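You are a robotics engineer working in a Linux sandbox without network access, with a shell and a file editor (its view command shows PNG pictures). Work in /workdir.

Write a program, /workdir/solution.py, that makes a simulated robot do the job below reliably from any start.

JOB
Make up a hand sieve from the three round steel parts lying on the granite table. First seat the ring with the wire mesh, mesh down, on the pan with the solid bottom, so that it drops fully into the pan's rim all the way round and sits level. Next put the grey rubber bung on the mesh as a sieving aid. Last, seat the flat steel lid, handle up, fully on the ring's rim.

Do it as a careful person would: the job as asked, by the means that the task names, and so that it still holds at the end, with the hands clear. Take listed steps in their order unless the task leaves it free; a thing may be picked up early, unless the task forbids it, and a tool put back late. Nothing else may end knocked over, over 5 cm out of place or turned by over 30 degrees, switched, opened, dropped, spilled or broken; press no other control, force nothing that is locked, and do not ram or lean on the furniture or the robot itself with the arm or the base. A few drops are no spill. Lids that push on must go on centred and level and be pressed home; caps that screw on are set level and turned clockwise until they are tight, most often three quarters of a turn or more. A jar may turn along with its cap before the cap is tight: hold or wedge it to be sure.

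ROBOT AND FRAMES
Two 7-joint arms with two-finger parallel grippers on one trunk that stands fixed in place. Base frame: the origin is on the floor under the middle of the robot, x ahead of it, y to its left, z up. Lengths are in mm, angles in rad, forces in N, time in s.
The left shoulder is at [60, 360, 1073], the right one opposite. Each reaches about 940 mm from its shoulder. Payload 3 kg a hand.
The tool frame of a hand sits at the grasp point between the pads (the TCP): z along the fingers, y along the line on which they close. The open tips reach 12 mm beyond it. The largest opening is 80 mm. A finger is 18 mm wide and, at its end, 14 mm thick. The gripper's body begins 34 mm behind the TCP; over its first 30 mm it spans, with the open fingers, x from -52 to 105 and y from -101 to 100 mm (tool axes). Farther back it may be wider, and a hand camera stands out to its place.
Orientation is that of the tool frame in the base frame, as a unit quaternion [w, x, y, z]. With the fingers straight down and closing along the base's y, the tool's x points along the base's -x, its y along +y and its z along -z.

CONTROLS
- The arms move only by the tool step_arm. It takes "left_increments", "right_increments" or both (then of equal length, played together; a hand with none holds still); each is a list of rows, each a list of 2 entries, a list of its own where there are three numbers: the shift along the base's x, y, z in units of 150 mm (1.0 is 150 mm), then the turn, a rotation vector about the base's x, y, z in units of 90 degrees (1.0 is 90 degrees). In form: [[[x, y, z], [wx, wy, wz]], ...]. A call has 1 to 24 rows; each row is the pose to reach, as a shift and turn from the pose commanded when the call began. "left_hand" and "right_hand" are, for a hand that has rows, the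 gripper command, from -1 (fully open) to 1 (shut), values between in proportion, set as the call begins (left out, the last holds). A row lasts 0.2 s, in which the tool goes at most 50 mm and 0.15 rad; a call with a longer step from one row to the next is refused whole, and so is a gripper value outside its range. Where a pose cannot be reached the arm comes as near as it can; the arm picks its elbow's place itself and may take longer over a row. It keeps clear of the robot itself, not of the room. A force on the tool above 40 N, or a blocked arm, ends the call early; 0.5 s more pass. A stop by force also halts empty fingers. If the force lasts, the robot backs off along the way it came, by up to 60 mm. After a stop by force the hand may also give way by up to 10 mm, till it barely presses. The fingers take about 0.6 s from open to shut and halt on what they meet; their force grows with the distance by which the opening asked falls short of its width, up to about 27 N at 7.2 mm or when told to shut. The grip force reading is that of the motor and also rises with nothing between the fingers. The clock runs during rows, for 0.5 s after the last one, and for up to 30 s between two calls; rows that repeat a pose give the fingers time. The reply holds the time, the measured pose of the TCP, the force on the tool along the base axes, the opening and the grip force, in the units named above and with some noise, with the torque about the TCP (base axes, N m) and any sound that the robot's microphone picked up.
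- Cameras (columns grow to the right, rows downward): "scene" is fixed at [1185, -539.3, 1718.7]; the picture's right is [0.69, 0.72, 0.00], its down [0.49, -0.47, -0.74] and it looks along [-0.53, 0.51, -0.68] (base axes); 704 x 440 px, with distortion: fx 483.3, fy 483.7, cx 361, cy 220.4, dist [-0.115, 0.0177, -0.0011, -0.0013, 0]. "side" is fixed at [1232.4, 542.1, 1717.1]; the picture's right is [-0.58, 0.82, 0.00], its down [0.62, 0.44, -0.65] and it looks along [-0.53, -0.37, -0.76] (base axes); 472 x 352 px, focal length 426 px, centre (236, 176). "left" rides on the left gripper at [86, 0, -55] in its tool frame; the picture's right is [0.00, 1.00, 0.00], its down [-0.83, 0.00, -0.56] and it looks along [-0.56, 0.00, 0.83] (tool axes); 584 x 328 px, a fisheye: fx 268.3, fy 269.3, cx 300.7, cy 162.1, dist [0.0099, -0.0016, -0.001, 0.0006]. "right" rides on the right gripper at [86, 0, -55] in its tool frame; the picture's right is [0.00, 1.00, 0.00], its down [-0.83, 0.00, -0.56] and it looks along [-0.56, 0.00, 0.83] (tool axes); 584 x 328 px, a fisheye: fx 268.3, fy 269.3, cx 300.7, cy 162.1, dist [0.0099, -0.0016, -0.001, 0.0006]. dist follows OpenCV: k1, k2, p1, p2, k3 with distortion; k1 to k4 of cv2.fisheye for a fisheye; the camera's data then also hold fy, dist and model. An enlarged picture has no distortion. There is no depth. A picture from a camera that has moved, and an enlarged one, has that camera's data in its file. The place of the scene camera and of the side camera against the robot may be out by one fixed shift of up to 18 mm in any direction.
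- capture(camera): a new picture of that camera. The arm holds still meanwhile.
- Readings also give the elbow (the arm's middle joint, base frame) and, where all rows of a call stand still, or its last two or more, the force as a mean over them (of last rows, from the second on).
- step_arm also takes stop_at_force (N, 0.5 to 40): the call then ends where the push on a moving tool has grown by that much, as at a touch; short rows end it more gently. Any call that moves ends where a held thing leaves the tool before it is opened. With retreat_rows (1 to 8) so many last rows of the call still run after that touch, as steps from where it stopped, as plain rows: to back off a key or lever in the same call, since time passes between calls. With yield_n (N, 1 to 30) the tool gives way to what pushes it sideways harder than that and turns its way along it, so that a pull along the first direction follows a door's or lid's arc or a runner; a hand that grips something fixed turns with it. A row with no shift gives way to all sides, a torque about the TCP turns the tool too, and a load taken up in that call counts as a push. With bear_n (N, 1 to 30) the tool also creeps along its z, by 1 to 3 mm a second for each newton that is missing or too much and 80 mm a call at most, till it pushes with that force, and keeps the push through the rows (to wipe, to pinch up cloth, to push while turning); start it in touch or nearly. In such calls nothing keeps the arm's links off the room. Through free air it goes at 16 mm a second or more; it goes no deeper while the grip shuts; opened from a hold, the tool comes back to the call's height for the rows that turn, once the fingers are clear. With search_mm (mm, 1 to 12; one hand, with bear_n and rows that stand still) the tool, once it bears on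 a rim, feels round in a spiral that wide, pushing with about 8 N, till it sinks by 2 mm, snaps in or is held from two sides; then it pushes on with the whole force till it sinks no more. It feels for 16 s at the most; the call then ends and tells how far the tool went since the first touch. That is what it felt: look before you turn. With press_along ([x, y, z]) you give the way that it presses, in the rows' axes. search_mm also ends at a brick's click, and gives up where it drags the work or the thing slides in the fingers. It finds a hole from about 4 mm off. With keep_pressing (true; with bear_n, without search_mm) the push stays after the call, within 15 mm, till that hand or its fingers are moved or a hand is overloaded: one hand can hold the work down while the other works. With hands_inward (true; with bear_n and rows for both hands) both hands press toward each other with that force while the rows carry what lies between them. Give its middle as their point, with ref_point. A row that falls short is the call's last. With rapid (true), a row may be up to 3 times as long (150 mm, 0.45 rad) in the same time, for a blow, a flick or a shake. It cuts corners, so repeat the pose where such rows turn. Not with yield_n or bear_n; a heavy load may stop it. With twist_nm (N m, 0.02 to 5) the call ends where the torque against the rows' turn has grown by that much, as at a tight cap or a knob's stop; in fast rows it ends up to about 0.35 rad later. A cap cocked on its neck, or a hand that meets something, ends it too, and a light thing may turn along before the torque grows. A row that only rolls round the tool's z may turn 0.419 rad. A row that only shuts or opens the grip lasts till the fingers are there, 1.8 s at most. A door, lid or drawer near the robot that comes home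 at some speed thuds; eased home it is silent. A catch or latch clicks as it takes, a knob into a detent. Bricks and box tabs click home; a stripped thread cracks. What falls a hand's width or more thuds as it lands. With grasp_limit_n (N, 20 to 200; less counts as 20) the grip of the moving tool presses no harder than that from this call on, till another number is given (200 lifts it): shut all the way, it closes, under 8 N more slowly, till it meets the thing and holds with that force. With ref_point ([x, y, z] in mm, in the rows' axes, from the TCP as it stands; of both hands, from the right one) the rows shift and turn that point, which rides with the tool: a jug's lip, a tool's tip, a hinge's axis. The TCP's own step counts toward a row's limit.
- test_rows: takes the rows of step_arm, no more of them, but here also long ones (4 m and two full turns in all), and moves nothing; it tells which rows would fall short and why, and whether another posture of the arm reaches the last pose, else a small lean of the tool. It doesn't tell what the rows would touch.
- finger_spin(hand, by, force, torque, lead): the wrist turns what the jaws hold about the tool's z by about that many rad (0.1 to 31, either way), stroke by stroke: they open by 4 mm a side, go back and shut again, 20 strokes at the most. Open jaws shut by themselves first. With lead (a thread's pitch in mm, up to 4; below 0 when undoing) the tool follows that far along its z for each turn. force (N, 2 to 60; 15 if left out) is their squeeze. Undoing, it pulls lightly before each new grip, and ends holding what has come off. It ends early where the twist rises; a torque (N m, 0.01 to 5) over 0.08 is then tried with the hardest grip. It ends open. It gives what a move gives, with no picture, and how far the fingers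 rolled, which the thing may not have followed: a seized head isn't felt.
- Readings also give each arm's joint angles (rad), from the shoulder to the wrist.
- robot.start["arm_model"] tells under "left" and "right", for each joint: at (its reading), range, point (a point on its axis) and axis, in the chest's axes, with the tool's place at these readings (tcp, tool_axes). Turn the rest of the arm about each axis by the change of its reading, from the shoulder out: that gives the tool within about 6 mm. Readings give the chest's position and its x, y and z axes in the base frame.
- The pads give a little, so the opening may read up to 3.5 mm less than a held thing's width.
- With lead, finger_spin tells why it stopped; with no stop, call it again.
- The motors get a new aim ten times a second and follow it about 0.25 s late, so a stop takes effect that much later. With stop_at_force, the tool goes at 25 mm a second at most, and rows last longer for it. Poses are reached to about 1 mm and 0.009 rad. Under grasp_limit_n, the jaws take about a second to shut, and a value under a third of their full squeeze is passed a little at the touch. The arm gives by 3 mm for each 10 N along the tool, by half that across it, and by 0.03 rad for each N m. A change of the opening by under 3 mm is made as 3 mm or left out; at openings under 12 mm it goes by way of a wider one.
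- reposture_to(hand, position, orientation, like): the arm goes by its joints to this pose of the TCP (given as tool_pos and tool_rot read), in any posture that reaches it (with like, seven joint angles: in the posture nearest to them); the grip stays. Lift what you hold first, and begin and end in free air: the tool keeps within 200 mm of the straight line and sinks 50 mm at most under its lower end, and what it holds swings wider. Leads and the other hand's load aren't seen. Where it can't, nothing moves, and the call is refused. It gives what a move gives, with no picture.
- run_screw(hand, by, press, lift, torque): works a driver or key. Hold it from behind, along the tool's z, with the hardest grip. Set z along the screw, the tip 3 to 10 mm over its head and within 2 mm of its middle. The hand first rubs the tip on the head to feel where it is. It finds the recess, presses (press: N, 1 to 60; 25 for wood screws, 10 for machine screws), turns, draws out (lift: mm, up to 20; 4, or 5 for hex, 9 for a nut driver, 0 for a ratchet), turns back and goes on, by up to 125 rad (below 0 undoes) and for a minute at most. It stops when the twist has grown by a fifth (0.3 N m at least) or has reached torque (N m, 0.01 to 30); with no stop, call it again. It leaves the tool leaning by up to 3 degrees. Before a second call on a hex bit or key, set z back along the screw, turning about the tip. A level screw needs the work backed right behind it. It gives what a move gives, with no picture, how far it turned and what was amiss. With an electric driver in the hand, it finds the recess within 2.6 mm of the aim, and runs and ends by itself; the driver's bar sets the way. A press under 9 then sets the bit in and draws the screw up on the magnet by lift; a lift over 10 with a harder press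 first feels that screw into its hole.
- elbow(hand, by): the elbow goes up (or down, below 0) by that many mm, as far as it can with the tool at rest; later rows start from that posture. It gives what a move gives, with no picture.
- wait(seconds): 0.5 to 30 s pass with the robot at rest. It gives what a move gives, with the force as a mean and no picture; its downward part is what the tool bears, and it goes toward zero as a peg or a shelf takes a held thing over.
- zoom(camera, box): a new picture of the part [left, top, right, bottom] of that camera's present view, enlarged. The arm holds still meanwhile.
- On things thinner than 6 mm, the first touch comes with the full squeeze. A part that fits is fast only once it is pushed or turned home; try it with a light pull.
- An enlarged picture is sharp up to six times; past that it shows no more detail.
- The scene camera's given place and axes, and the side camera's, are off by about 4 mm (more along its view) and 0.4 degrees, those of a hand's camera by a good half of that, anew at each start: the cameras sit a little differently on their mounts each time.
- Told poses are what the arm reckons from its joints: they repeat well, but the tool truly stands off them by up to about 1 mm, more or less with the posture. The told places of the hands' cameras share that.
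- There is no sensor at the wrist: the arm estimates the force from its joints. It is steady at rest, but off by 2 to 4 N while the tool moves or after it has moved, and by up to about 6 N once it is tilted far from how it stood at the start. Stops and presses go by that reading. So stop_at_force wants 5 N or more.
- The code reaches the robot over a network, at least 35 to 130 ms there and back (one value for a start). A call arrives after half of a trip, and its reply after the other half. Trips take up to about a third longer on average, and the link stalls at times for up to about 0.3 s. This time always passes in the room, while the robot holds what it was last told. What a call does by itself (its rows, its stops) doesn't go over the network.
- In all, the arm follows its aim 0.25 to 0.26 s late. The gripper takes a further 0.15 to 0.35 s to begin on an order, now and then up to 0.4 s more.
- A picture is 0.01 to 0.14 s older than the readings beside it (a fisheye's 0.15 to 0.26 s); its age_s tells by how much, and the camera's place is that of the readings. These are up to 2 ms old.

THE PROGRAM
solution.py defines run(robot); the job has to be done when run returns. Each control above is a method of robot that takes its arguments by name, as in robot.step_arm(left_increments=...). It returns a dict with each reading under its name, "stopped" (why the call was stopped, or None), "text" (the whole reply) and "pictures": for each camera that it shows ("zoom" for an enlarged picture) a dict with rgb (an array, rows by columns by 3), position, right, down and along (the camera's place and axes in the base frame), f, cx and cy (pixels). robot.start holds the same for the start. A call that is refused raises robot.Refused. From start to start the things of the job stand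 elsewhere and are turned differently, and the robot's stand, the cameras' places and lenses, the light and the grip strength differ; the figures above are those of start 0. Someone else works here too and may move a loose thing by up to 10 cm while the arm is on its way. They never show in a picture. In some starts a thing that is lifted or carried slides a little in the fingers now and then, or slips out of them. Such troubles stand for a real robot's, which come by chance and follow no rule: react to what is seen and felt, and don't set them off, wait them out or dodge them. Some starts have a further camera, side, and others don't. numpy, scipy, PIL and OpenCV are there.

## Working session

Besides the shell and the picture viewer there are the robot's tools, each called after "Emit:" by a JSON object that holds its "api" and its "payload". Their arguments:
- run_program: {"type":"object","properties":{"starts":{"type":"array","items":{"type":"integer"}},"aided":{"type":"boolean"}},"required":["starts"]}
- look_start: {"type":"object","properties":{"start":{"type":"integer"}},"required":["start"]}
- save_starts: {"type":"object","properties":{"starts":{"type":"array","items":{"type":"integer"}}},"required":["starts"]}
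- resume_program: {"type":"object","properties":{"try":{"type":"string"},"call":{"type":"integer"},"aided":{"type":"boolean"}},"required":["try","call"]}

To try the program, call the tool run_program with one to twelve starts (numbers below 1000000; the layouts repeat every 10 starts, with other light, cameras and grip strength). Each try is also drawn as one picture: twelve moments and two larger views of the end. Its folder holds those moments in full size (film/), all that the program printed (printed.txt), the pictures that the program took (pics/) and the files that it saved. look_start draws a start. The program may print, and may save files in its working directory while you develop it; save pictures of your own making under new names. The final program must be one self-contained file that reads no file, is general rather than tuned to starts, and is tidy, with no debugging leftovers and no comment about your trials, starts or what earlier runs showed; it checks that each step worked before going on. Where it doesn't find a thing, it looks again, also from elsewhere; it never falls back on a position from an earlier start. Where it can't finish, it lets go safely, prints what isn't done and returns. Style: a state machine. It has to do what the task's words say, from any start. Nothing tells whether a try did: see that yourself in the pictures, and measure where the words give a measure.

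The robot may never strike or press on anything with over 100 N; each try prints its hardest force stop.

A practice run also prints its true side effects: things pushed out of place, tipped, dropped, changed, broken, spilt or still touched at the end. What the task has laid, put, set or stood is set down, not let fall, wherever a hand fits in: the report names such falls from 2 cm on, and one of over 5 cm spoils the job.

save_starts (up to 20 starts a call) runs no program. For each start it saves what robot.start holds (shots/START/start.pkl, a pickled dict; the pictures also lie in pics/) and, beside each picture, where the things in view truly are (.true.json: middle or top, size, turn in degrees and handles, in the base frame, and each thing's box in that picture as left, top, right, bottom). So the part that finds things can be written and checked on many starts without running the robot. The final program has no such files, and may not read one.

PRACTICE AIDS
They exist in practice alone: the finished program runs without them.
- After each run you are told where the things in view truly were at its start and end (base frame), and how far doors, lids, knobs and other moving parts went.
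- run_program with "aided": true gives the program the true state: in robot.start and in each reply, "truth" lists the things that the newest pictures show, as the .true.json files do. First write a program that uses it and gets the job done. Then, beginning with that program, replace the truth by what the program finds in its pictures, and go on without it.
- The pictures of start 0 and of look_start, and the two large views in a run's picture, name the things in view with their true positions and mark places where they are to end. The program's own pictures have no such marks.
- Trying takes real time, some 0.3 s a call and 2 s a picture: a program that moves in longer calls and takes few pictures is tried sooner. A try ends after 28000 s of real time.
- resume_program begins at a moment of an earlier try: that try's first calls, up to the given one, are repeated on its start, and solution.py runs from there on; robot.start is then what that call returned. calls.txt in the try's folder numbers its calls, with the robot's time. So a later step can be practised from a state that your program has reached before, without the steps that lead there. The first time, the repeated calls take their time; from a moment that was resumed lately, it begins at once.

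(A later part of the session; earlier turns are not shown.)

```bash
cd /workdir; cat dev/vision.py
```

```text
# ------------------------------------------------------------------------------------ vision

# Rounded edges that show in a picture, as (radius, height over the origin, half thickness).
RIM_BEAD = (99.5, -1.8, 1.8)
FOOT_FLANGE = (99.0, -50.0, 1.7)
LID_EDGE = (103.2, -2.0, 2.0)
OUTLINE_ANGLES = np.linspace(0.0, math.tau, 144, endpoint=False)


class View:
    """A hand camera's picture, plain or enlarged, and where both hands stood for it."""

    def __init__(self, picture, hands):
        self.rgb = np.asarray(picture["rgb"], np.float32)
        self.camera = Pose(np.array(picture["position"], float),
                           np.column_stack([picture[key] for key in ("right", "down", "along")]))
        self.focal = np.array([picture["f"], picture.get("fy", picture["f"])])
        self.centre = np.array([picture["cx"], picture["cy"]]) - 0.5
        self.fisheye = picture["dist"] if picture.get("model") == "fisheye" else None
        self.size = np.array(self.rgb.shape[1::-1])
        self.hands = hands
        self.grey = cv2.GaussianBlur(self.rgb.mean(axis=2), (0, 0), 0.8)
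        self.gradient = np.dstack([cv2.Sobel(self.grey, cv2.CV_32F, 1, 0, scale=0.125),
                                   cv2.Sobel(self.grey, cv2.CV_32F, 0, 1, scale=0.125)])
        self.grain = float(np.clip(np.percentile(np.linalg.norm(self.gradient, axis=2), 35), 0.5, 2.5))

    def _bend(self, angle):
        return 1.0 + sum(k * angle ** (2 * n + 2) for n, k in enumerate(self.fisheye))

    def project(self, points):
        local = self.camera.to_local(points)
        if self.fisheye is None:
            scale = 1.0 / np.maximum(local[..., 2], 1.0)
        else:
            radius = np.maximum(np.hypot(local[..., 0], local[..., 1]), 1e-9)
            angle = np.arctan2(radius, local[..., 2])
            scale = angle * self._bend(angle) / radius
        return local[..., :2] * scale[..., None] * self.focal + self.centre

    def rays(self, pixels):
        flat = (pixels - self.centre) / self.focal
        if self.fisheye is not None:
            angle = bent = np.maximum(np.linalg.norm(flat, axis=-1), 1e-9)
            for _ in range(4):
                angle = bent / self._bend(angle)
            flat = flat * (np.tan(angle) / bent)[..., None]
        return unit(np.concatenate([flat, np.ones_like(flat[..., :1])], axis=-1) @ self.camera.rot.T)

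    def sample(self, image, pixels):
        flat = pixels.reshape(-1, 2).astype(np.float32)
        grid = np.pad(flat, ((0, -len(flat) % 1024), (0, 0))).reshape(-1, 1024, 2)
        values = cv2.remap(image, grid, None, cv2.INTER_LINEAR, borderMode=cv2.BORDER_REPLICATE)
        return values.reshape(-1, *image.shape[2:])[:len(flat)].reshape(pixels.shape[:-1] + image.shape[2:])

    def sees(self, points, parts=(), margin=3.0):
        """Which points lie in the picture, hidden neither by a hand nor by the (kind, pose) parts."""
        pixels = self.project(points)
        sight = points - self.camera.pos
        seen = np.all((pixels > 2) & (pixels < self.size - 3), axis=-1)
        seen &= unit(sight) @ self.camera.axis > math.cos(math.radians(62))
        for tool, opening in self.hands:
            eye, way = tool.to_local(self.camera.pos), sight @ tool.rot + 1e-9
            for low, high in hand_boxes(opening):
                low, high = low - margin - eye, high + margin - eye
                if np.linalg.norm(np.clip(0.0, low, high)) > 12.0:
                    near = np.minimum(low / way, high / way).max(axis=-1)
                    far = np.maximum(low / way, high / way).min(axis=-1)
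                    seen &= ~((near < far) & (near > 0) & (near < 1))
        for kind, pose in parts:
            for depth in np.linspace(-1.0, 0.0, 7) * HEIGHT.get(kind, BUNG_HEIGHT / 2):
                z = pose.pos[2] + (2 * depth + BUNG_HEIGHT / 2 if kind == "bung" else depth)
                share = np.clip((z - self.camera.pos[2]) / np.minimum(sight[..., 2], -1.0), 0.0, 1.0)
                seen &= body_distance(kind, pose, self.camera.pos + share[..., None] * sight) > margin
        return seen

    def edge_strength(self, pixels, across):
        """From -1 to 1: how clearly the picture grows brighter in the direction across."""
        gradient = self.sample(self.gradient, pixels)
        rise = (gradient * across).sum(axis=-1)
        size = np.linalg.norm(gradient, axis=-1) + 1e-6
        return rise * (rise / size) ** 2 / (size + 3.0 * self.grain)


@dataclass(frozen=True)
class Sighting:
    """A measured pose, and the share of the part's outline that bears it out."""
    pose: Pose
    support: float


def circle_candidates(view, kind, planes, count):
    """The best places for a part's top edge on the given planes, each a Pose, by edge votes."""
    radius, height, half = LID_EDGE if kind == "lid" else RIM_BEAD
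    gx, gy = ((8 * view.gradient[..., n]).astype(np.int16) for n in (0, 1))
    rows, columns = np.nonzero(cv2.Canny(gx, gy, 16 * view.grain, 32 * view.grain, L2gradient=True))
    pixels = np.column_stack([columns, rows]).astype(float)
    across = unit(cv2.GaussianBlur(view.gradient, (0, 0), 1.0)[rows, columns])
    keep = view.sees(view.camera.pos + 200.0 * view.rays(pixels))
    pixels, across = pixels[keep], across[keep]
    rays = np.stack([view.rays(pixels), view.rays(pixels + 0.5 * across[:, ::-1] * (1, -1))])
    cell, cells, found = 3.0, 400, []
    for plane in planes:
        eye, local = plane.to_local(view.camera.pos) - UP * height, rays @ plane.rot
        local = local[:, local[0, :, 2] < -0.25]
        if eye[2] < 30.0:
            continue
        here, beside = eye[:2] - eye[2] * local[..., :2] / local[..., 2:]
        middles = here + (radius + half) * unit(beside - here)[:, ::-1] * (1, -1)
        index = np.round(middles / cell).astype(int) + cells // 2
        index = index[np.all((index >= 0) & (index < cells), axis=1)]
        votes = np.bincount(index[:, 0] * cells + index[:, 1], minlength=cells * cells)
        votes = cv2.GaussianBlur(votes.reshape(cells, cells).astype(np.float32), (0, 0), 1.2)
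        for _ in range(count):
            _, _, _, (column, row) = cv2.minMaxLoc(votes)
            middle = plane.to_base(cell * np.array([row - cells // 2, column - cells // 2, 0.0]))
            found.append((votes[row, column] * np.linalg.norm(middle - view.camera.pos),
                          Pose(middle, plane.rot)))
            cv2.circle(votes, (column, row), 5, 0.0, -1)
    return [pose for _, pose in sorted(found, key=lambda item: -item[0])]


def outline(view, kind, pose):
    """Points on a round part's visible edges: (points, tangents, outward, half thickness)."""
    radial = heading(OUTLINE_ANGLES) @ pose.rot.T
    edges = []
    for radius, height, half in [LID_EDGE] if kind == "lid" else [RIM_BEAD, FOOT_FLANGE]:
        points = pose.pos + radius * radial + height * pose.axis
        sight = unit(points - view.camera.pos)
        tangents = np.cross(pose.axis, radial)
        outward = unit(np.cross(sight, tangents))
        facing = (sight * radial).sum(axis=1) < -0.2 if height == FOOT_FLANGE[1] else slice(None)
        edges.append([a[facing] for a in (points, tangents, outward, np.full(len(points), half))])
    return [np.concatenate(parts) for parts in zip(*edges)]


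def fit_round(view, kind, pose, freedoms=5, hidden_by=(), windows=(7.0, 4.0, 2.0, 1.2)):
    """Fit a round part's outline. Its freedoms, in order: x, y, z and the two tilts."""
    support = 0.0
    for window in windows:
        points, tangents, outward, half = outline(view, kind, pose)
        seen = view.sees(points, hidden_by, margin=2.0)
        if seen.sum() < 40:
            return Sighting(pose, 0.0)
        points, tangents, outward, half = points[seen], tangents[seen], outward[seen], half[seen, None]
        pixels = view.project(points)
        across = unit(view.project(points + tangents) - pixels)[:, ::-1] * (1, -1)
        scale = ((view.project(points + outward) - pixels) * across).sum(axis=1, keepdims=True)
        across, scale = across * np.sign(scale), np.abs(scale)
        slack = max(window, 1.2 / float(np.median(scale)))
        offsets = np.linspace(-slack, slack, 41)

        def response(shift):
            places = pixels[:, None] + ((offsets + shift) * scale)[..., None] * across[:, None]
            return view.edge_strength(places, across[:, None])

        match = np.maximum(-response(half), 0.0)
        if kind != "lid":
            match = match + 0.7 * np.maximum(response(-half), 0.0)
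        best = np.argmax(match * (1.0 - 0.25 * (offsets / slack) ** 2), axis=1)
        strength = match[np.arange(len(best)), best]
        peak = np.maximum(match - 0.8 * strength[:, None], 0.0)
        peak *= np.abs(offsets - offsets[best, None]) <= np.maximum(0.8, 1.2 / scale)
        misses = (peak @ offsets) / np.maximum(peak.sum(axis=1), 1e-6)
        found = (strength > 0.3) & (best > 0) & (best < len(offsets) - 1)

        lever = np.cross(points - pose.pos, outward) @ pose.rot[:, :2] / 100.0
        slopes = np.column_stack([outward, lever])[:, :freedoms]
        change, left = np.zeros(freedoms), misses
        for spread in slack * np.array([1.0, 0.6, 0.4, 0.3, 0.3]):
            weighted = slopes.T * (found * strength / (1.0 + (left / spread) ** 2) ** 2)
            change = np.linalg.solve(weighted @ slopes + 0.02 * np.eye(freedoms), weighted @ misses)
            left = misses - slopes @ change
        change = np.pad(change, (0, 5 - freedoms))
        pose = Pose(pose.pos + change[:3], turn(pose.rot[:, :2] @ change[3:] / 100.0) @ pose.rot)
        support = float(np.mean(found & (np.abs(left) < np.maximum(0.8, 0.6 / scale[:, 0]))))
    return Sighting(pose, support)


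def floor_points(view, pose):
    """Points on a ring's or pan's floor that the camera sees over the rim."""
    grid = np.mgrid[-84:85:3.0, -84:85:3.0, -MESH_DEPTH:-MESH_DEPTH + 1].reshape(3, -1).T
    eye = pose.to_local(view.camera.pos)
    at_rim = grid + (eye - grid) * MESH_DEPTH / (eye[2] + MESH_DEPTH)
    inside = np.maximum(np.hypot(*grid[:, :2].T), np.hypot(*at_rim[:, :2].T)) < 88.0
    points = pose.to_base(grid[inside])
    return points[view.sees(points)]


def floor_texture(view, pose):
    """The contrast of fine detail on the floor inside a rim; None if too little of it shows."""
    points = floor_points(view, pose)
    if len(points) < 300:
        return None
    blur = 4.0 * view.focal[0] / np.linalg.norm(pose.pos - view.camera.pos)
    smooth = cv2.GaussianBlur(view.grey, (0, 0), blur)
    detail = np.abs(view.grey - smooth) / (smooth + 10.0)
    return float(np.median(view.sample(detail, view.project(points))))


def find_handle(view, lid):
    """The lid's pose with its x axis turned to the handle, and how clearly that shows."""
    angles, radii = np.radians(np.arange(0.0, 360.0, 1.0)), HANDLE_OFFSET + np.arange(-12.0, 12.1, 1.0)
    along = np.linspace(-0.85, 0.85, 21) * HANDLE_HALF_LENGTH
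    radial, tangent = heading(angles)[:, None, None], heading(angles + math.pi / 2)[:, None, None]
    points = lid.to_base(radial * radii[:, None, None] + tangent * along[:, None] + UP * HANDLE_RISE)
    pixels = view.project(points)
    across = unit(np.gradient(pixels, axis=2))[..., ::-1] * (1, -1)
    seen = view.sees(points[:, len(radii) // 2])[:, None]
    strength = (view.edge_strength(pixels, across) * seen).sum(axis=2) / np.maximum(seen.sum(axis=2), 14)
    middle = np.abs(radii - HANDLE_OFFSET) <= 5.0
    score = np.ptp(strength[:, middle], axis=1) / 2 - np.abs(strength[:, [0, -1]]).min(axis=1)
    score = np.convolve(np.concatenate([score[-2:], score, score[:2]]), [1, 2, 3, 2, 1], "valid") / 9
    best = int(np.argmax(score))
    return Sighting(Pose(lid.pos, lid.rot @ turn(UP * angles[best])), float(score[best]))


def bung_scores(view, middles, axis):
    """How well the bung's outline, with a plain grey inside, fits at each of these places."""
    side = unit(np.cross(axis, middles - view.camera.pos))[:, None]
    away = np.cross(side, axis) * -np.sign((middles - view.camera.pos) @ axis)[:, None, None]
    arc, rise = np.linspace(0.0, math.pi, 9)[:, None], np.linspace(1.0, -1.0, 7)[1:-1, None]
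    flank = side * (BUNG_FOOT_RADIUS + (BUNG_TOP_RADIUS - BUNG_FOOT_RADIUS) * (rise + 1) / 2)
    end, rim = axis * BUNG_HEIGHT / 2, np.cos(arc) * side + np.sin(arc) * away
    shape = np.concatenate([end + BUNG_TOP_RADIUS * rim, end * rise - flank,
                            -end - BUNG_FOOT_RADIUS * rim, end * rise[::-1] + flank[:, ::-1]], axis=1)
    pixels = view.project(middles[:, None] + shape)
    middle = pixels.mean(axis=1, keepdims=True)
    inward = unit(np.roll(pixels, -1, axis=1) - np.roll(pixels, 1, axis=1))[..., ::-1] * (1, -1)
    inward *= np.sign(((middle - pixels) * inward).sum(axis=2, keepdims=True))
    strength = view.edge_strength(pixels, inward)
    inside = view.sample(view.rgb, middle + 0.6 * (pixels - middle))
    brightness = inside.mean(axis=(1, 2)) + 10.0
    unevenness = inside.mean(axis=2).std(axis=1) / brightness
    colour = np.ptp(inside.mean(axis=1), axis=1) / brightness
    return (np.maximum(strength, -0.6 * strength).mean(axis=1) - np.maximum(unevenness - 0.12, 0.0)
            - 2.0 * np.maximum(colour - 0.2, 0.0) - np.maximum(brightness - 225.0, 0.0) / 100.0)


def bung_candidates(view, places, lying=False, hidden_by=(), count=4):
    """The best sightings of the bung resting on these points of a level surface."""
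    axes = heading(np.radians(np.arange(0.0, 360.0, 20.0))) if lying else [UP]
    middles = places + UP * (BUNG_FOOT_RADIUS - 1.0 if lying else BUNG_HEIGHT / 2)
    middles = middles[view.sees(middles, hidden_by, margin=8.0)]
    smooth = cv2.GaussianBlur(view.grey, (0, 0), 1.0)
    found = []
    if len(middles) == 0:
        return found
    scores = np.array([np.concatenate([bung_scores(view, part, axis) for part in
                                       np.array_split(middles, 1 + len(middles) // 5000)]) for axis in axes])
    nearby = np.mgrid[-3:3.1:0.75, -3:3.1:0.75, 0:1].reshape(3, -1).T
    for _ in range(count):
        which, index = np.unravel_index(np.argmax(scores), scores.shape)
        fine = bung_scores(view, middles[index] + nearby, axes[which])
        pose = Pose(middles[index] + nearby[np.argmax(fine)], tipping(axes[which]))
        found.append(Sighting(pose, float(fine.max())))
        scores[:, np.linalg.norm(middles - pose.pos, axis=1) < 15.0] = -1.0
    return sorted(found, key=lambda sighting: -sighting.support)


class Clutter:
    """A map of the other things on the table: wherever no view shows the bare, dark granite."""

    CELL, TALL = 4.0, 210.0

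    def __init__(self, views, parts, table_z):
        rounds = np.array([pose.pos for kind, pose in parts if kind != "bung"])
        self.corner = np.array([rounds[:, 0].min() - 300.0, rounds[:, 1].min() - 300.0, table_z])
        size = (rounds.max(axis=0) + 400.0 - self.corner) / self.CELL
        cells = self.corner + self.CELL * np.mgrid[:int(size[0]), :int(size[1]), :1].reshape(3, -1).T
        shape = int(size[0]), int(size[1])
        between = np.all((cells >= rounds.min(axis=0) - 60.0)[:, :2]
                         & (cells <= rounds.max(axis=0) + 60.0)[:, :2], axis=1)
        covered, bare = np.zeros(len(cells), bool), np.zeros(len(cells), bool)
        for view in views:
            seen = view.sees(cells, parts, margin=6.0)
            if np.count_nonzero(seen & between) > 300:
                value = view.sample(cv2.blur(view.rgb.max(axis=2), (3, 3)), view.project(cells))
                dark = value < 1.6 * np.median(value[seen & between]) + 12.0
                covered |= seen & ~dark
                bare |= seen & dark
        # The parts stand in the front row: nearer than they are, the views show only the floor.
        self.taken = (covered & ~bare & (cells[:, 0] > rounds[:, 0].min())).reshape(shape)
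        self.taken = cv2.morphologyEx(self.taken.astype(np.uint8), cv2.MORPH_OPEN, np.ones((4, 4)))
        self.room = self.CELL * cv2.distanceTransform(1 - self.taken, cv2.DIST_L2, 5)

    def distance(self, points):
        index = np.round((points - self.corner)[..., :2] / self.CELL).astype(int)
        index = np.clip(index, 0, np.array(self.room.shape) - 1)
        return np.maximum(self.room[index[..., 0], index[..., 1]],
                          points[..., 2] - self.corner[2] - self.TALL)
```

```bash
cd /workdir; cat dev/motion.py; cat dev/spy.py; cat dev/lib.py dev/load.py; cat dev/t1.py
```

```text
# ------------------------------------------------------------------------------------ motion

def stretch(hand, tool):
    """How far the wrist is from the shoulder with the tool at this pose."""
    to_flange = tool.pos - 207.0 * tool.axis - SHOULDER[hand]
    along = to_flange @ tool.axis
    return math.hypot(along, np.linalg.norm(to_flange - along * tool.axis) - 88.0)


def wrist_roll(hand, tool):
    """The tool's turn about the vertical, from the middle of what the wrist allows."""
    closing = (tipping(-tool.axis).T @ tool.rot)[:, 1]
    middle = bearing(tool.pos - SHOULDER[hand]) - SIDE[hand] * math.pi / 4
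    return wrap(bearing(closing) - math.pi / 2 - middle)


MAX_STRETCH = 700.0
MAX_ROLL = math.radians(145.0)


def reachable(hand, tool):
    return stretch(hand, tool) <= MAX_STRETCH and abs(wrist_roll(hand, tool)) <= MAX_ROLL


def pulled_in(hand, tool):
    """This pose, drawn toward the shoulder as far as it takes to be within reach."""
    inward = heading(bearing(SHOULDER[hand] - tool.pos))
    for _ in range(80):
        if stretch(hand, tool) <= MAX_STRETCH:
            break
        tool = tool.shifted(5.0 * inward)
    return tool


def camera_post(camera_pos, yaw, pitch):
    """The tool pose that puts its camera here, looking toward yaw, pitch from straight down."""
    rot = turn(UP * yaw) @ turn([0.0, CAMERA_TILT - pitch, 0.0]) @ FINGERS_DOWN
    return Pose(camera_pos - rot @ CAMERA_IN_TOOL, rot)


def sweep(hand, start, goal, step, pivot=np.zeros(3), ease=False):
    """Poses from start to goal, turning the way the wrist allows.

    The pivot, a point in the tool frame, goes in a straight line.
    """
    yaw = wrist_roll(hand, goal) - wrist_roll(hand, start)
    yaw += wrap(bearing(goal.pos - SHOULDER[hand]) - bearing(start.pos - SHOULDER[hand]))
    rest = turn_vector(start.rot.T @ turn(-UP * yaw) @ goal.rot)
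    first, last = start.to_base(pivot), goal.to_base(pivot)
    angle = abs(yaw) + np.linalg.norm(rest)
    length = np.linalg.norm(last - first) + angle * np.linalg.norm(pivot)
    count = max(1, math.ceil(max(length / step, angle / 0.13) * (1.15 if ease else 1.0)))
    shares = np.arange(1, count + 1) / count
    if ease and count > 3:
        speeds = np.minimum(1.0, np.minimum(np.arange(count) + 0.7, np.arange(count)[::-1] + 0.7) / 2)
        speeds = np.insert(speeds, count // 2, 1.0)
        shares = np.cumsum(speeds) / speeds.sum()
    poses = []
    for share in shares:
        rot = turn(UP * yaw * share) @ start.rot @ turn(rest * share)
        poses.append(Pose(first + (last - first) * share - rot @ pivot, rot))
    return poses


class Arms:
    """The robot's controls in terms of absolute poses."""

    ROWS_PER_CALL = 20

    def __init__(self, robot):
        self.robot = robot
        self.reading = robot.start
        self.aim = {hand: self.tool(hand) for hand in HANDS}

    def tool(self, hand):
        w, x, y, z = self.reading[hand + "_tool_rot"]
        return Pose(np.array(self.reading[hand + "_tool_pos"], float),
                    Rotation.from_quat([x, y, z, w]).as_matrix())

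    def opening(self, hand):
        return self.reading[hand + "_gripper_width"]

    def route(self, hand, goals, step=40.0, **options):
        poses, start = [], self.aim[hand]
        for goal in goals:
            poses += sweep(hand, start, goal, step, **options)
            start = goal
        return poses

    def play(self, routes, openings=None, **options):
        """Follow the routes, one for each hand named. Returns why it stopped early, or None."""
        count = max(len(route) for route in routes.values())
        routes = {hand: route + route[-1:] * (count - len(route)) for hand, route in routes.items()}
        for first in range(0, count, self.ROWS_PER_CALL):
            call = dict(options)
            for hand, route in routes.items():
                poses, aim = route[first:first + self.ROWS_PER_CALL], self.aim[hand]
                call[hand + "_increments"] = [
                    [((pose.pos - aim.pos) / 150.0).tolist(),
                     (turn_vector(pose.rot @ aim.rot.T) / (math.pi / 2)).tolist()] for pose in poses]
                if openings and hand in openings:
                    call[hand + "_hand"] = 1.0 - openings[hand] / 40.0
            self.reading = self.robot.step_arm(**call)
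            stopped = self.reading["stopped"]
            for hand, route in routes.items():
                aim, tool = route[first:first + self.ROWS_PER_CALL][-1], self.tool(hand)
                missed = (np.linalg.norm(tool.pos - aim.pos) > 8.0
                          or np.linalg.norm(turn_vector(tool.rot @ aim.rot.T)) > 0.05)
                self.aim[hand] = tool if stopped or missed else aim
                if missed and not stopped:
                    stopped = f"the {hand} arm fell short of its goal"
            if stopped:
                return stopped
        return None

    def move(self, hand, *goals, opening=None, **options):
        stopped = self.play({hand: self.route(hand, goals, **options)},
                            None if opening is None else {hand: opening})
        if stopped:
            raise Setback(stopped)

    def feel(self, hand, goal, step, force):
        """Creep toward the goal. Returns why it stopped before it, or None."""
        return self.play({hand: self.route(hand, [goal], step)}, stop_at_force=force)

    def set_fingers(self, hand, opening):
        self.play({hand: [self.aim[hand]] * 4}, {hand: opening})

    def capture(self, camera):
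        return self.robot.capture(camera=camera)["pictures"][camera]

    def zoom(self, camera, box):
        return self.robot.zoom(camera=camera, box=box)["pictures"]["zoom"]



# ---- development only
import json as _json, sys as _sys, time as _time
class Spy:
    def __init__(s,robot):
        s.r=robot; s.start=robot.start; s.Refused=robot.Refused; s.log=open('log.txt','w',buffering=1); s.meta=[]; s.truth={}; s.tag=''; s.last=robot.start; s.n=0
        s.upd(robot.start)
    def upd(s,r):
        for t in r.get('truth') or []: s.truth[t['name']]=t
    def note(s,*a): print(*a,file=s.log)
    def __getattr__(s,name):
        f=getattr(s.r,name)
        def call(**kw):
            try: r=f(**kw)
            except Exception as e:
                s.note('REFUSED',name,e); raise
            s.upd(r); s.n+=1
            if name=='step_arm':
                s.last=r
                for h in ('left','right'):
                    if h+'_increments' in kw:
                        snd=[l for l in r['text'].split('\n') if 'sound' in l or 'heard' in l]
                        s.note(f"#{s.n} t{r['time_s']} {h} n{len(kw[h+'_increments'])} {r[h+'_tool_pos']} {r[h+'_tool_rot']} F{r[h+'_ft_force']} w{r[h+'_gripper_width']} g{r[h+'_gripper_force']} q{r[h+'_joint angles'][3]},{r[h+'_joint angles'][6]}",(r['stopped'] or '')[:110],*snd)
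            if name in('capture','zoom'):
                fr=_sys._getframe(1); st=[]
                while fr: st.append(fr.f_code.co_name); fr=fr.f_back
                tt={t['name']:t for t in r.get('truth') or [] if t['name'] in('test sieve','receiver pan','rubber bung','sieve lid')}
                s.meta.append(dict(n=s.n,kind=name,cam=kw['camera'],tag=s.tag,stack=st[:6],truth=tt,read={k:v for k,v in s.last.items() if k.startswith(('left_','right_'))}))
                _json.dump(s.meta,open('meta.json','w'))
                s.note(f"#{s.n} {name} {kw['camera']} pic{len(s.meta)-1} {s.tag}",' '.join(f"{k.split()[-1]}{[int(x) for x in t['centre']]}t{t['tilt']}" for k,t in tt.items()))
            return r
        return call
import sys,pickle,time,os; sys.path.insert(0,'/workdir/dev')
from load import *
for _f in ('head','vision','motion','plan'):
    if os.path.exists(f'/workdir/dev/{_f}.py'): exec(compile(open(f'/workdir/dev/{_f}.py').read(),_f,'exec'))
def hands(r):
    out=[]
    for h in HANDS:
        w,x,y,z=r[h+'_tool_rot']; out.append((Pose(np.array(r[h+'_tool_pos'],float),Rotation.from_quat([x,y,z,w]).as_matrix()),r[h+'_gripper_width']))
    return out
def mview(m): return View(pic(m['file']),hands(m['read']))
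def startviews(s):
    d=pickle.load(open(f'/workdir/shots/{s}/start.pkl','rb')); th={}
    for f in glob.glob(f'/workdir/shots/{s%10}/pics/*.true.json')+glob.glob(f'/workdir/shots/{s}/pics/*.true.json'):
        for t in json.load(open(f))['things']: th[t['name']]=t
    return [View(d['pictures'][h],hands(d)) for h in HANDS],th
NAME={'ring':'test sieve','pan':'receiver pan','lid':'sieve lid','bung':'rubber bung'}
def truepose(th,k):
    c=np.array(th[NAME[k]]['centre'])
    if k=='bung': return level(c)
    if k=='lid': return level(c+UP*-4,bearing(np.array(th[NAME[k]]['handles'][0])-c))
    return level(c+UP*30)
def draw(view,kind,pose,img,col=(0,255,0),z=1):
    pts,t,o,h=outline(view,kind,pose)
    for u in np.vstack([view.project(pts+o*h[:,None])]): cv2.circle(img,tuple(int(round(x)) for x in ((u+.5)*z-.5)),1 if z>1 else 0,col,-1)
import json,glob,cv2,numpy as np
def pic(f):
    p=json.load(open(f[:-4]+'.json'))
    for k in ('position','right','down','along','dist'):
        if k in p: p[k]=np.array(p[k],float)
    p['rgb']=cv2.imread(f)[:,:,::-1].copy(); return p
def load(d):
    meta=json.load(open(d+'/meta.json')); fs=[f for f in sorted(glob.glob(d+'/pics/*.png')) if not f.split('/')[-1].startswith('000_')]
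    assert len(fs)==len(meta),(d,len(fs),len(meta))
    for m,f in zip(meta,fs): m['file']=f
    return meta
from lib import *
for s in range(20):
    V,th=startviews(s); t0=time.time(); line=f'{s:2d}'
    for v,ks in zip(V,(('ring','pan'),('pan','lid'))):
        for k in ks:
            tp=truepose(th,k); c=circle_candidates(v,k,[level([750,0,870+HEIGHT[k]])],6)
            fs=[fit_round(v,k,p,3) for p in c]
            i=int(np.argmin([flat_distance(f.pose.pos,tp.pos) for f in fs])); f=fs[i]
            wrong=max([g.support for g in fs if min(flat_distance(g.pose.pos,truepose(th,q).pos) for q in (('lid',) if k=='lid' else ('ring','pan')))>10]+[0])
            e=f.pose.pos-tp.pos
            line+=f' |{k} #{i} s{f.support:.2f}/{wrong:.2f} {e[0]:.0f},{e[1]:.0f},{e[2]:.0f}'
            if k=='lid':
                h=find_handle(v,f.pose); line+=f' h{h.support:.2f} {math.degrees(wrap(bearing(h.pose.rot[:,0])-bearing(tp.rot[:,0]))):.0f}'
            else: line+=f' t{floor_texture(v,f.pose) or -1:.3f}'
    print(line,f'{time.time()-t0:.1f}s')
```

```bash
cd /workdir; cat dev/aided.py; cat dev/mont.py
```

```text
def proj(p,X):
    X=np.atleast_2d(X)-p['position']; x=X@p['right']; y=X@p['down']; z=X@p['along']
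    r=np.hypot(x,y); t=np.arctan2(r,z); k=p['dist']; td=t*(1+k[0]*t**2+k[1]*t**4+k[2]*t**6+k[3]*t**8); u=x*td/np.maximum(r,1e-9); v=y*td/np.maximum(r,1e-9)
    return np.stack([p['f']*u+p['cx'],p.get('fy',p['f'])*v+p['cy']],1)
def run(robot):
    spy=Spy(robot); A=Arms(spy); T=spy.truth; Z=870.
    def cap(h,tag): spy.tag=tag; return A.capture(h)
    def zoom(h,p,c,zs,tag):
        pts=np.vstack([np.array([c[0],c[1],z])+118*heading(np.linspace(0,6.3,24)) for z in zs]); uv=proj(p,pts)
        lo=np.maximum(uv.min(0),0); hi=np.minimum(uv.max(0),[584,328]); spy.tag=tag
        return A.zoom(h,[int(lo[0]),int(lo[1]),int(hi[0]),int(hi[1])])
    C=lambda n: np.array(T[n]['centre'])
    def tool(pos,yaw,lean=0.): return Pose(np.array(pos,float),turn(UP*yaw)@turn([0,-lean,0])@FINGERS_DOWN)
    def post(h,c):
        a=SIDE[h]*math.radians(118)
        return camera_post(np.array([c[0],c[1],Z+380])+290*heading(a),a+math.pi,math.radians(48))
    sv={h:camera_post(np.array([520,SIDE[h]*230,1250.]),0,math.radians(28)) for h in HANDS}
    A.play({h:A.route(h,[sv[h]]) for h in HANDS},{h:80 for h in HANDS})
    cap('left','survey'); cap('right','survey')
    def job():
        # ring
        for k in range(4):
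            ring=C('test sieve'); pan=C('receiver pan'); phi=math.radians(135)
            g=tool(np.array([ring[0],ring[1],Z+40])+99*heading(phi),phi-math.pi/2)
            A.play({'left':A.route('left',[g.at_height(Z+130)]),'right':A.route('right',[post('right',pan)])},{'left':36,'right':80})
            cap('left','ringpre')
            if flat_distance(C('test sieve'),ring)>3: spy.note('MOVED ring',ring,C('test sieve')); continue
            A.move('left',g.at_height(Z+80))
            if A.feel('left',g,5,12): raise Setback('ring touch')
            A.set_fingers('left',0)
            po=cap('right','panobs'); zoom('right',po,pan,(Z,Z+135),'panobs')
            try:
                if flat_distance(C('receiver pan'),pan)>3: spy.note('MOVED pan',pan,C('receiver pan'))
                pan=C('receiver pan')
                p=tool(np.array([pan[0],pan[1],Z+40+52])+99*heading(phi),phi-math.pi/2)
                A.move('left',g.shifted(UP*75),step=15); A.move('left',p.shifted(UP*23),step=25,ease=True)
                zoom('right',po,pan,(Z,Z+135),'ringhover')
                if flat_distance(C('receiver pan'),pan)>3: spy.note('MOVED pan late',pan,C('receiver pan'))
                pan=C('receiver pan'); d=pan-C('test sieve'); d[2]=0; p=A.aim['left'].shifted(d).at_height(p.pos[2])
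                A.move('left',p.shifted(UP*12))
                A.feel('left',p.shifted(-UP*4),1.5,7)
                zoom('right',po,pan,(Z,Z+135),'ringdown')
            except Setback as e:
                spy.note('SLIP ring',e); A.move('left',A.aim['left'].at_height(Z+200),opening=36); cap('left','ringslip'); cap('right','ringslip'); cap('scene','ringslip')
                if T['test sieve']['tilt']>3 or C('test sieve')[2]>910: return
                continue
            A.set_fingers('left',30); A.move('left',A.aim['left'].shifted(UP*60))
            A.move('left',post('left',pan)); zoom('right',po,pan,(Z,Z+135),'ringseated'); break
        # bung
        for k in range(4):
            b=C('rubber bung'); yaw=bearing(b-SHOULDER['right'])*0.5
            for lean in (0,.1,.2,.3,.4,.5):
                g=tool([b[0],b[1],Z+(24 if T['rubber bung']['tilt']<30 else 14)],yaw,lean)
                if reachable('right',g): break
            pre=pulled_in('right',g.shifted(-g.axis*75))
            A.move('right',pre,opening=50); cap('right','bungpre')
            if flat_distance(C('rubber bung'),b)>3: spy.note('MOVED bung',b,C('rubber bung')); continue
            A.move('right',g.shifted(-g.axis*20)); A.feel('right',g,5,12); A.set_fingers('right',0)
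            po=cap('left','stackobs'); c=C('test sieve'); inward=heading(bearing(SHOULDER['right']-c))
            for off,ln in ((0,0),(20,0),(40,0),(60,0),(60,.1),(65,.17)):
                p=tool(np.array([c[0],c[1],Z+112-49+24])+off*inward,bearing(-inward),ln)
                if reachable('right',p.shifted(UP*55)): break
            try:
                A.move('right',pulled_in('right',g.at_height(Z+150)),step=20); A.move('right',p.at_height(Z+150),step=25)
                zoom('left',po,c,(Z,Z+160),'bunghover')
                A.move('right',p.shifted(UP*8),step=15); A.feel('right',p.shifted(-UP*8),1.5,7)
            except Setback as e:
                spy.note('SLIP bung',e); A.move('right',pulled_in('right',A.aim['right'].at_height(Z+200)),opening=50); cap('left','bungslip'); cap('right','bungslip'); cap('scene','bungslip')
                if not 860<C('rubber bung')[2]<900: break
                continue
            A.set_fingers('right',40); A.move('right',pulled_in('right',A.aim['right'].shifted(UP*80)),step=20); cap('right','bungplaced'); zoom('left',po,c,(Z,Z+160),'bungplaced'); break
        # lid
        for k in range(4):
            l=C('sieve lid'); th=bearing(np.array(T['sieve lid']['handles'][0])-l); c=C('test sieve')
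            lid=level([l[0],l[1],Z+12],th); best=None
            for flip in (-1,1):
              for corner in (-1,1):
                for lean in (0,.17,.3):
                    G=Pose(np.array([60,35.*corner,12.+9*math.sin(lean)]),turn([-corner*lean,0,0])@turn(UP*flip*math.pi/2)@FINGERS_DOWN)
                    if not reachable('right',lid@G): continue
                    for a in np.radians(np.arange(150,290,10)):
                        goal=level([c[0],c[1],Z+112+4],a); st=stretch('right',(goal@G).shifted(UP*22))
                        if not reachable('right',goal@G): continue
                        cost=abs(wrist_roll('right',goal@G)-wrist_roll('right',lid@G))+8*lean+max(0,st-680)*.1+max(0,st-700)
                        if best is None or cost<best[0]: best=(cost,G,goal,(flip,corner,lean,a,st))
            _,G,goal,info=best; spy.note('lidplan',info); g=lid@G
            A.move('right',pulled_in('right',A.aim['right'].at_height(Z+200)),pulled_in('right',g.at_height(Z+200)),pulled_in('right',g.at_height(Z+120)),opening=24); cap('right','lidpre')
            if flat_distance(C('sieve lid'),l)>3: spy.note('MOVED lid',l,C('sieve lid')); continue
            A.move('right',g.shifted(UP*35)); A.feel('right',g.shifted(UP*5),5,10); A.feel('right',g.shifted(-UP*5),1,6); A.set_fingers('right',0)
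            g=A.aim['right']; po=cap('left','rimobs'); zoom('left',po,c,(Z,Z+160),'rimobs'); p=goal@G
            try:
                A.move('right',g.shifted(UP*127),step=15); A.move('right',p.shifted(UP*23),step=30,pivot=G.inverse().pos,ease=True)
                zoom('left',po,c,(Z,Z+160),'lidhover')
                d=C('test sieve')-C('sieve lid'); d[2]=0; p=A.aim['right'].shifted(d).at_height(p.pos[2])
                A.move('right',p.shifted(UP*12)); A.feel('right',p.shifted(-UP*4),1.5,7)
                zoom('left',po,c,(Z,Z+160),'liddown')
            except Setback as e:
                spy.note('SLIP lid',e); A.move('right',pulled_in('right',A.aim['right'].shifted(UP*40)),opening=30); cap('left','lidslip'); cap('right','lidslip'); cap('scene','lidslip')
                if T['sieve lid']['tilt']>3 or C('sieve lid')[2]>900: return
                continue
            A.set_fingers('right',24); A.move('right',pulled_in('right',A.aim['right'].shifted(UP*40)),step=15); A.move('right',post('right',c))
            zoom('left',po,c,(Z,Z+160),'lidseated'); po=cap('right','final'); zoom('right',po,c,(Z,Z+160),'lidseated'); break
    try: job()
    except Setback as e: spy.note('ABORT',e)
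    cap('scene','end')
import sys,cv2,numpy as np
out=sys.argv[1]; cols=int(sys.argv[2]); W=int(sys.argv[3]); fs=sys.argv[4:]
ims=[]
for f in fs:
    i=cv2.imread(f); h=int(i.shape[0]*W/i.shape[1]); i=cv2.resize(i,(W,h),interpolation=cv2.INTER_AREA if W<i.shape[1] else cv2.INTER_CUBIC)
    cv2.putText(i,f.split('/')[-1][:-4],(3,14),0,0.5,(0,255,255),1); ims.append(i)
H=max(i.shape[0] for i in ims)
ims=[cv2.copyMakeBorder(i,0,H-i.shape[0],0,0,0) for i in ims]
while len(ims)%cols: ims.append(np.zeros_like(ims[0]))
cv2.imwrite(out,np.vstack([np.hstack(ims[r:r+cols]) for r in range(0,len(ims),cols)]))
```

View /workdir/start0/pics/000_scene.png

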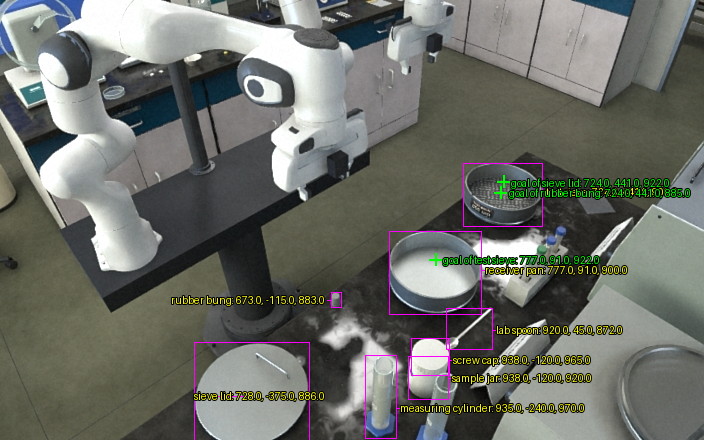

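```bash
cd /workdir; for r in runs/*; do echo $r; ls $r | tr '\n' ' '; ls $r/pics | grep png | tr '\n' ' '; echo; done; cat runs/007_start4/log.txt | cut -c1-220; cat runs/002_start0/printed.txt | head -30
```

```text
runs/002_start0
calls.txt film film.png pics printed.txt shots.pkl solution.py 000_left.png 000_right.png 000_scene.png 000_side.png 002_left.png 003_zoom.png 005_right.png 006_zoom.png 010_left.png 011_zoom.png 017_right.png 018_zoom.png 024_left.png 028_left.png 031_left.png 032_scene.png 033_zoom.png 036_scene.png 045_right.png 050_right.png 051_scene.png 052_zoom.png 055_scene.png 
runs/003_start1
calls.txt film film.png pics printed.txt shots.pkl solution.py 000_left.png 000_right.png 000_scene.png 000_side.png 006_scene.png 008_scene.png 010_scene.png 011_left.png 012_side.png 013_zoom.png 015_scene.png 017_scene.png 019_scene.png 021_scene.png 026_scene.png 032_scene.png 034_scene.png 036_scene.png 037_left.png 038_side.png 039_zoom.png 041_scene.png 043_scene.png 045_scene.png 047_scene.png 052_scene.png 058_scene.png 060_scene.png 062_scene.png 063_left.png 064_side.png 065_zoom.png 067_scene.png 069_scene.png 071_scene.png 073_scene.png 078_scene.png 
runs/004_start2
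calls.txt film film.png pics printed.txt shots.pkl solution.py 000_left.png 000_right.png 000_scene.png 000_side.png 002_left.png 003_zoom.png 004_zoom.png 005_zoom.png 009_left.png 010_zoom.png 011_zoom.png 015_left.png 016_zoom.png 017_zoom.png 
runs/005_start2
calls.txt film film.png pics printed.txt shots.pkl solution.py 000_left.png 000_right.png 000_scene.png 000_side.png 002_left.png 003_zoom.png 004_zoom.png 005_zoom.png 009_left.png 010_zoom.png 012_zoom.png 016_left.png 017_zoom.png 018_zoom.png 019_zoom.png 023_right.png 024_zoom.png 025_zoom.png 029_right.png 030_zoom.png 031_zoom.png 032_zoom.png 034_right.png 035_zoom.png 036_zoom.png 
runs/006_start4
calls.txt film film.png log.txt pics printed.txt shots.pkl solution.py 000_left.png 000_right.png 000_scene.png 000_side.png 004_scene.png 012_scene.png 013_right.png 016_scene.png 021_scene.png 029_scene.png 030_right.png 033_scene.png 038_scene.png 046_scene.png 047_right.png 050_scene.png 055_scene.png 063_scene.png 064_right.png 067_scene.png 072_scene.png 080_scene.png 081_right.png 084_scene.png 
runs/007_start4
calls.txt film film.png log.txt meta.json pics printed.txt solution.py 000_left.png 000_right.png 000_scene.png 000_side.png 002_left.png 003_right.png 005_left.png 010_right.png 011_zoom.png 015_zoom.png 019_zoom.png 024_zoom.png 027_right.png 029_scene.png 
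runs/008_start4
calls.txt film film.png log.txt meta.json pics printed.txt solution.py 000_left.png 000_right.png 000_scene.png 000_side.png 023_zoom.png 025_zoom.png 029_zoom.png 032_left.png 034_left.png 036_left.png 044_scene.png 047_scene.png 049_scene.png 052_scene.png 
#1 t1.2 left n3 [599.9, 229.9, 1186.6] [-0.053, 0.0, 0.999, 0.002] F[-0.9, -1.4, 3.3] w80.0 g0.0 q1.695,0.23 
#1 t1.2 right n3 [599.7, -229.8, 1186.5] [-0.052, -0.001, 0.999, 0.0] F[1.1, -0.5, 1.3] w80.0 g0.2 q1.698,0.225 
#2 capture left pic0 survey sieve[698, 330, 900]t0 bung[633, -217, 883]t0 lid[720, -370, 886]t0 pan[695, -45, 900]t0
#3 capture right pic1 survey sieve[698, 330, 900]t0 bung[633, -217, 883]t0 lid[720, -370, 886]t0 pan[695, -45, 900]t0
#4 t4.3 left n12 [628.2, 400.0, 1000.4] [0.002, -0.383, 0.924, 0.001] F[1.4, 0.4, 3.0] w35.8 g0.1 q2.084,0.716 
#4 t4.3 right n12 [603.9, -215.5, 1217.6] [0.105, -0.511, 0.851, 0.062] F[0.8, -0.2, -2.0] w80.0 g0.1 q1.857,-0.934 
#5 capture left pic2 ringpre sieve[698, 330, 900]t0 bung[633, -217, 883]t0 lid[720, -370, 886]t0 pan[695, -45, 900]t0
#6 t5.4 left n2 [627.5, 399.9, 949.8] [0.001, -0.383, 0.924, 0.0] F[-0.2, 0.2, 1.3] w35.8 g0.0 q2.128,0.714 
#7 t7.5 left n8 [628.2, 400.2, 909.9] [0.0, -0.384, 0.923, 0.001] F[-0.6, 1.0, 1.0] w35.8 g0.2 q2.142,0.712 
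#8 t9.3 left n4 [628.2, 400.2, 909.9] [0.0, -0.383, 0.924, 0.0] F[0.4, 1.2, 1.5] w3.8 g42.5 q2.143,0.71 
#9 capture right pic3 panobs sieve[697, 331, 900]t0 bung[633, -217, 883]t0 lid[720, -370, 886]t0
#10 zoom right pic4 panobs sieve[697, 331, 900]t0 bung[633, -217, 883]t0 lid[720, -370, 886]t0
#11 t11.0 left n5 [627.6, 400.5, 984.2] [-0.002, -0.383, 0.924, 0.006] F[0.3, 1.4, -2.8] w3.8 g43.2 q2.093,0.723 
#12 t15.3 left n19 [624.5, 25.3, 985.2] [0.0, -0.381, 0.925, 0.0] F[0.3, -1.4, -1.6] w3.8 g43.3 q1.735,1.372 
#13 zoom right pic5 ringhover sieve[694, -44, 974]t0 bung[633, -217, 883]t0 lid[720, -370, 886]t0 pan[695, -45, 900]t0
#14 t16.1 left n1 [626.2, 24.6, 973.7] [0.0, -0.381, 0.925, 0.001] F[0.2, 0.4, -1.4] w3.8 g43.3 q1.737,1.374 
#15 t18.9 left n11 [626.5, 24.3, 961.9] [0.001, -0.381, 0.925, -0.002] F[-0.5, 0.6, 4.6] w3.8 g42.5 q1.749,1.375 
#16 zoom right pic6 ringdown sieve[695, -45, 952]t0 bung[633, -217, 883]t0 lid[720, -370, 886]t0 pan[695, -45, 900]t0
#17 t21.1 left n4 [626.3, 24.4, 962.0] [0.001, -0.381, 0.925, -0.002] F[0.6, -0.1, 0.5] w29.8 g0.0 q1.751,1.375 
#18 t22.1 left n2 [625.5, 24.7, 1018.0] [0.0, -0.385, 0.923, -0.001] F[1.1, 0.4, 0.5] w29.8 g0.1 q1.695,1.374 
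#19 t26.1 left n17 [604.0, 125.4, 1216.9] [0.104, 0.513, 0.85, -0.061] F[1.4, 0.8, -0.3] w29.8 g0.0 q1.777,-0.777 
#20 zoom right pic7 ringseated sieve[695, -45, 952]t0 bung[633, -217, 883]t0 lid[720, -370, 886]t0 pan[695, -45, 900]t0
#21 t28.7 right n10 [633.2, -217.0, 969.5] [0.001, -0.061, 0.998, 0.001] F[0.1, -0.4, 0.3] w50.0 g0.1 q2.028,0.129 
#22 capture right pic8 bungpre sieve[695, -45, 952]t0 bung[633, -217, 883]t0 lid[720, -370, 886]t0 pan[695, -45, 900]t0
#23 t29.8 right n2 [633.2, -215.9, 946.3] [-0.001, -0.062, 0.998, 0.003] F[0.1, -1.1, 1.0] w50.0 g0.0 q2.042,0.127 stopped in row 2 (right hand): the force on the tool passed its limit at 40 N (the readings are from afte
ABORT stopped in row 2 (right hand): the force on the tool passed its limit at 40 N (the readings are from after the stop); the commanded pose is now the measured one
#24 capture scene pic9 end sieve[696, -44, 952]t0 bung[633, -217, 883]t0 lid[720, -370, 886]t0 pan[695, -45, 900]t0
[{'name': 'test sieve', 'centre': [724.0, 441.0, 900.0], 'size': [205.0, 204.0, 60.0], 'yaw': 1.0, 'tilt': 0, 'foot_top_z': [870.0, 930.0]}, {'name': 'pan sieve rim', 'top': [777.0, 91.0, 922.0], 'size': [194.0, 194.0], 'yaw': 143.0}, {'name': 'rubber bung', 'centre': [673.0, -115.0, 883.0], 'size': [22.0, 22.0, 26.0], 'yaw': -97.0, 'tilt': 0, 'foot_top_z': [870.0, 896.0]}, {'name': 'sieve lid', 'centre': [728.0, -375.0, 886.0], 'size': [212.0, 212.0, 33.0], 'yaw': -168.0, 'tilt': 0, 'foot_top_z': [870.0, 903.0], 'handles': [[715.0, -316.0, 900.0]]}, {'name': '850 micron sieve rim', 'top': [724.0, 441.0, 922.0], 'size': [194.0, 194.0], 'yaw': -83.0}, {'name': 'receiver pan', 'centre': [777.0, 91.0, 900.0], 'size': [205.0, 204.0, 60.0], 'yaw': 163.0, 'tilt': 0, 'foot_top_z': [870.0, 930.0]}, {'name': 'screw cap', 'centre':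 [938.0, -120.0, 965.0], 'size': [67.0, 67.0, 17.0], 'yaw': -97.0, 'tilt': 0, 'foot_top_z': [956.0, 973.0]}, {'name': 'sample jar', 'centre': [938.0, -120.0, 920.0], 'size': [68.0, 68.0, 100.0], 'yaw': -97.0, 'tilt': 0, 'foot_top_z': [870.0, 970.0]}, {'name': 'measuring cylinder', 'centre': [935.0, -240.0, 970.0], 'size': [58.0, 58.0, 200.0], 'yaw': -86.0, 'tilt': 0, 'foot_top_z': [870.0, 1070.0]}, {'name': 'lab spoon', 'centre': [920.0, 45.0, 872.0], 'size': [151.0, 22.0, 4.0], 'yaw': -92.0, 'tilt': 0, 'foot_top_z': [870.0, 874.0]}]
go left t 2.0 [663.8, 441.7, 1079.6] [-0.003, -0.002, 1.0, -0.001] F [1.4, 0.8, -0.7] M [-0.28, 0.35, 0.19] w 80.0 0.0 stop None
time_s: 2.0
left_tool_pos: [663.8, 441.7, 1079.6]
left_tool_rot: [-0.003, -0.002, 1.0, -0.001]
left_ft_force: [1.4, 0.8, -0.7]
left_moment: [-0.28, 0.35, 0.19]
left_gripper_width: 80.0
left_gripper_force: 0.0
left_joint angles: [-0.002, 0.185, -0.143, 1.81, 0.03, 1.154, -0.152]
left_elbow: [197.8, 372.0, 1369.1]
right_tool_pos: [614.7, -79.1, 1154.4]
right_tool_rot: [0.0, 0.0, 1.0, 0.0]
right_ft_force: [-0.8, -0.4, 1.4]
right_moment: [0.17, -0.14, -0.06]
right_gripper_width: 80.0
right_gripper_force: 0.0
right_joint angles: [0.393, 0.192, 0.086, 1.606, -0.016, 1.344, 0.48]
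right_elbow: [187.9, -299.9, 1367.0]
left joints allow a turn about the tool's z of: [3.491, -2.269]
chest position: [-0.2, -0.1, 1073.2]
chest axes: [[1.0, 0.0, 0.0002], [0.0, 1.0, 0.0002], [-0.0002, -0.0002, 1.0]]
['stopped', 'text', 'time_s', 'left_tool_pos', 'left_tool_rot', 'left_ft_force', 'left_moment', 'left_gripper_width', 'left_gripper_force', 'left_joint angles', 'left_elbow', 'right_tool_pos', 'right_tool_rot', 'right_ft_force', 'right_moment', 'right_gripper_width', 'right_gripper_force', 'right_joint angles', 'right_elbow', "left joints allow a turn about the tool's z of", 'chest position', 'chest axes', 'truth', 'pictures'] []
go right t 4.4 [668.4, -375.2, 1059.6] [-0.001, 0.0, 1.0, 0.002] F [0.8, 0.5, 3.5] M [0.14, -0.04, 0.16] w 80.0 0.1 stop None
go left t 6.2 [524.0, 440.6, 1000.2] [0.002, 0.003, 1.0, 0.0] F [2.6, 0.6, -1.3] M [-0.21, 0.3, 0.06] w 80.0 0.0 stop None
go left t 9.8 [544.3, 441.6, 900.3] [0.293, 0.0, 0.956, -0.001] F [0.9, 2.9, -1.2] M [-0.17, 0.13, 0.07] w 80.0 0.0 stop None
go left t 11.6 [523.9, 440.4, 1020.1] [0.003, 0.001, 1.0, 0.001] F [0.6, 2.4, -3.0] M [-0.34, 0.2, 0.14] w 80.0 0.1 stop None
go right t 13.2 [528.0, -325.1, 999.6] [0.001, 0.0, 1.0, 0.0] F [1.7, 1.0, 1.3] M [-0.05, 0.02, 0.02] w 80.0 0.1 stop None
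go right t 16.6 [547.9, -324.7, 890.4] [0.295, 0.001, 0.956, -0.002] F [-2.2, 2.5, -1.5] M [0.02, -0.4, 0.03] w 80.0 0.0 stop None
go right t 18.6 [527.3, -326.2, 1020.0] [0.003, 0.0, 1.0, 0.005] F [-1.1, 0.2, -0.3] M [0.15, -0.25, 0.02] w 80.0 0.1 stop None
```

```bash
cd /workdir; python3 dev/mont.py v/a.png 3 584 runs/007_start4/pics/{002_left,003_right,005_left,010_right,027_right,029_scene,011_zoom,015_zoom,024_zoom}.png
```

```text
(no output)
```

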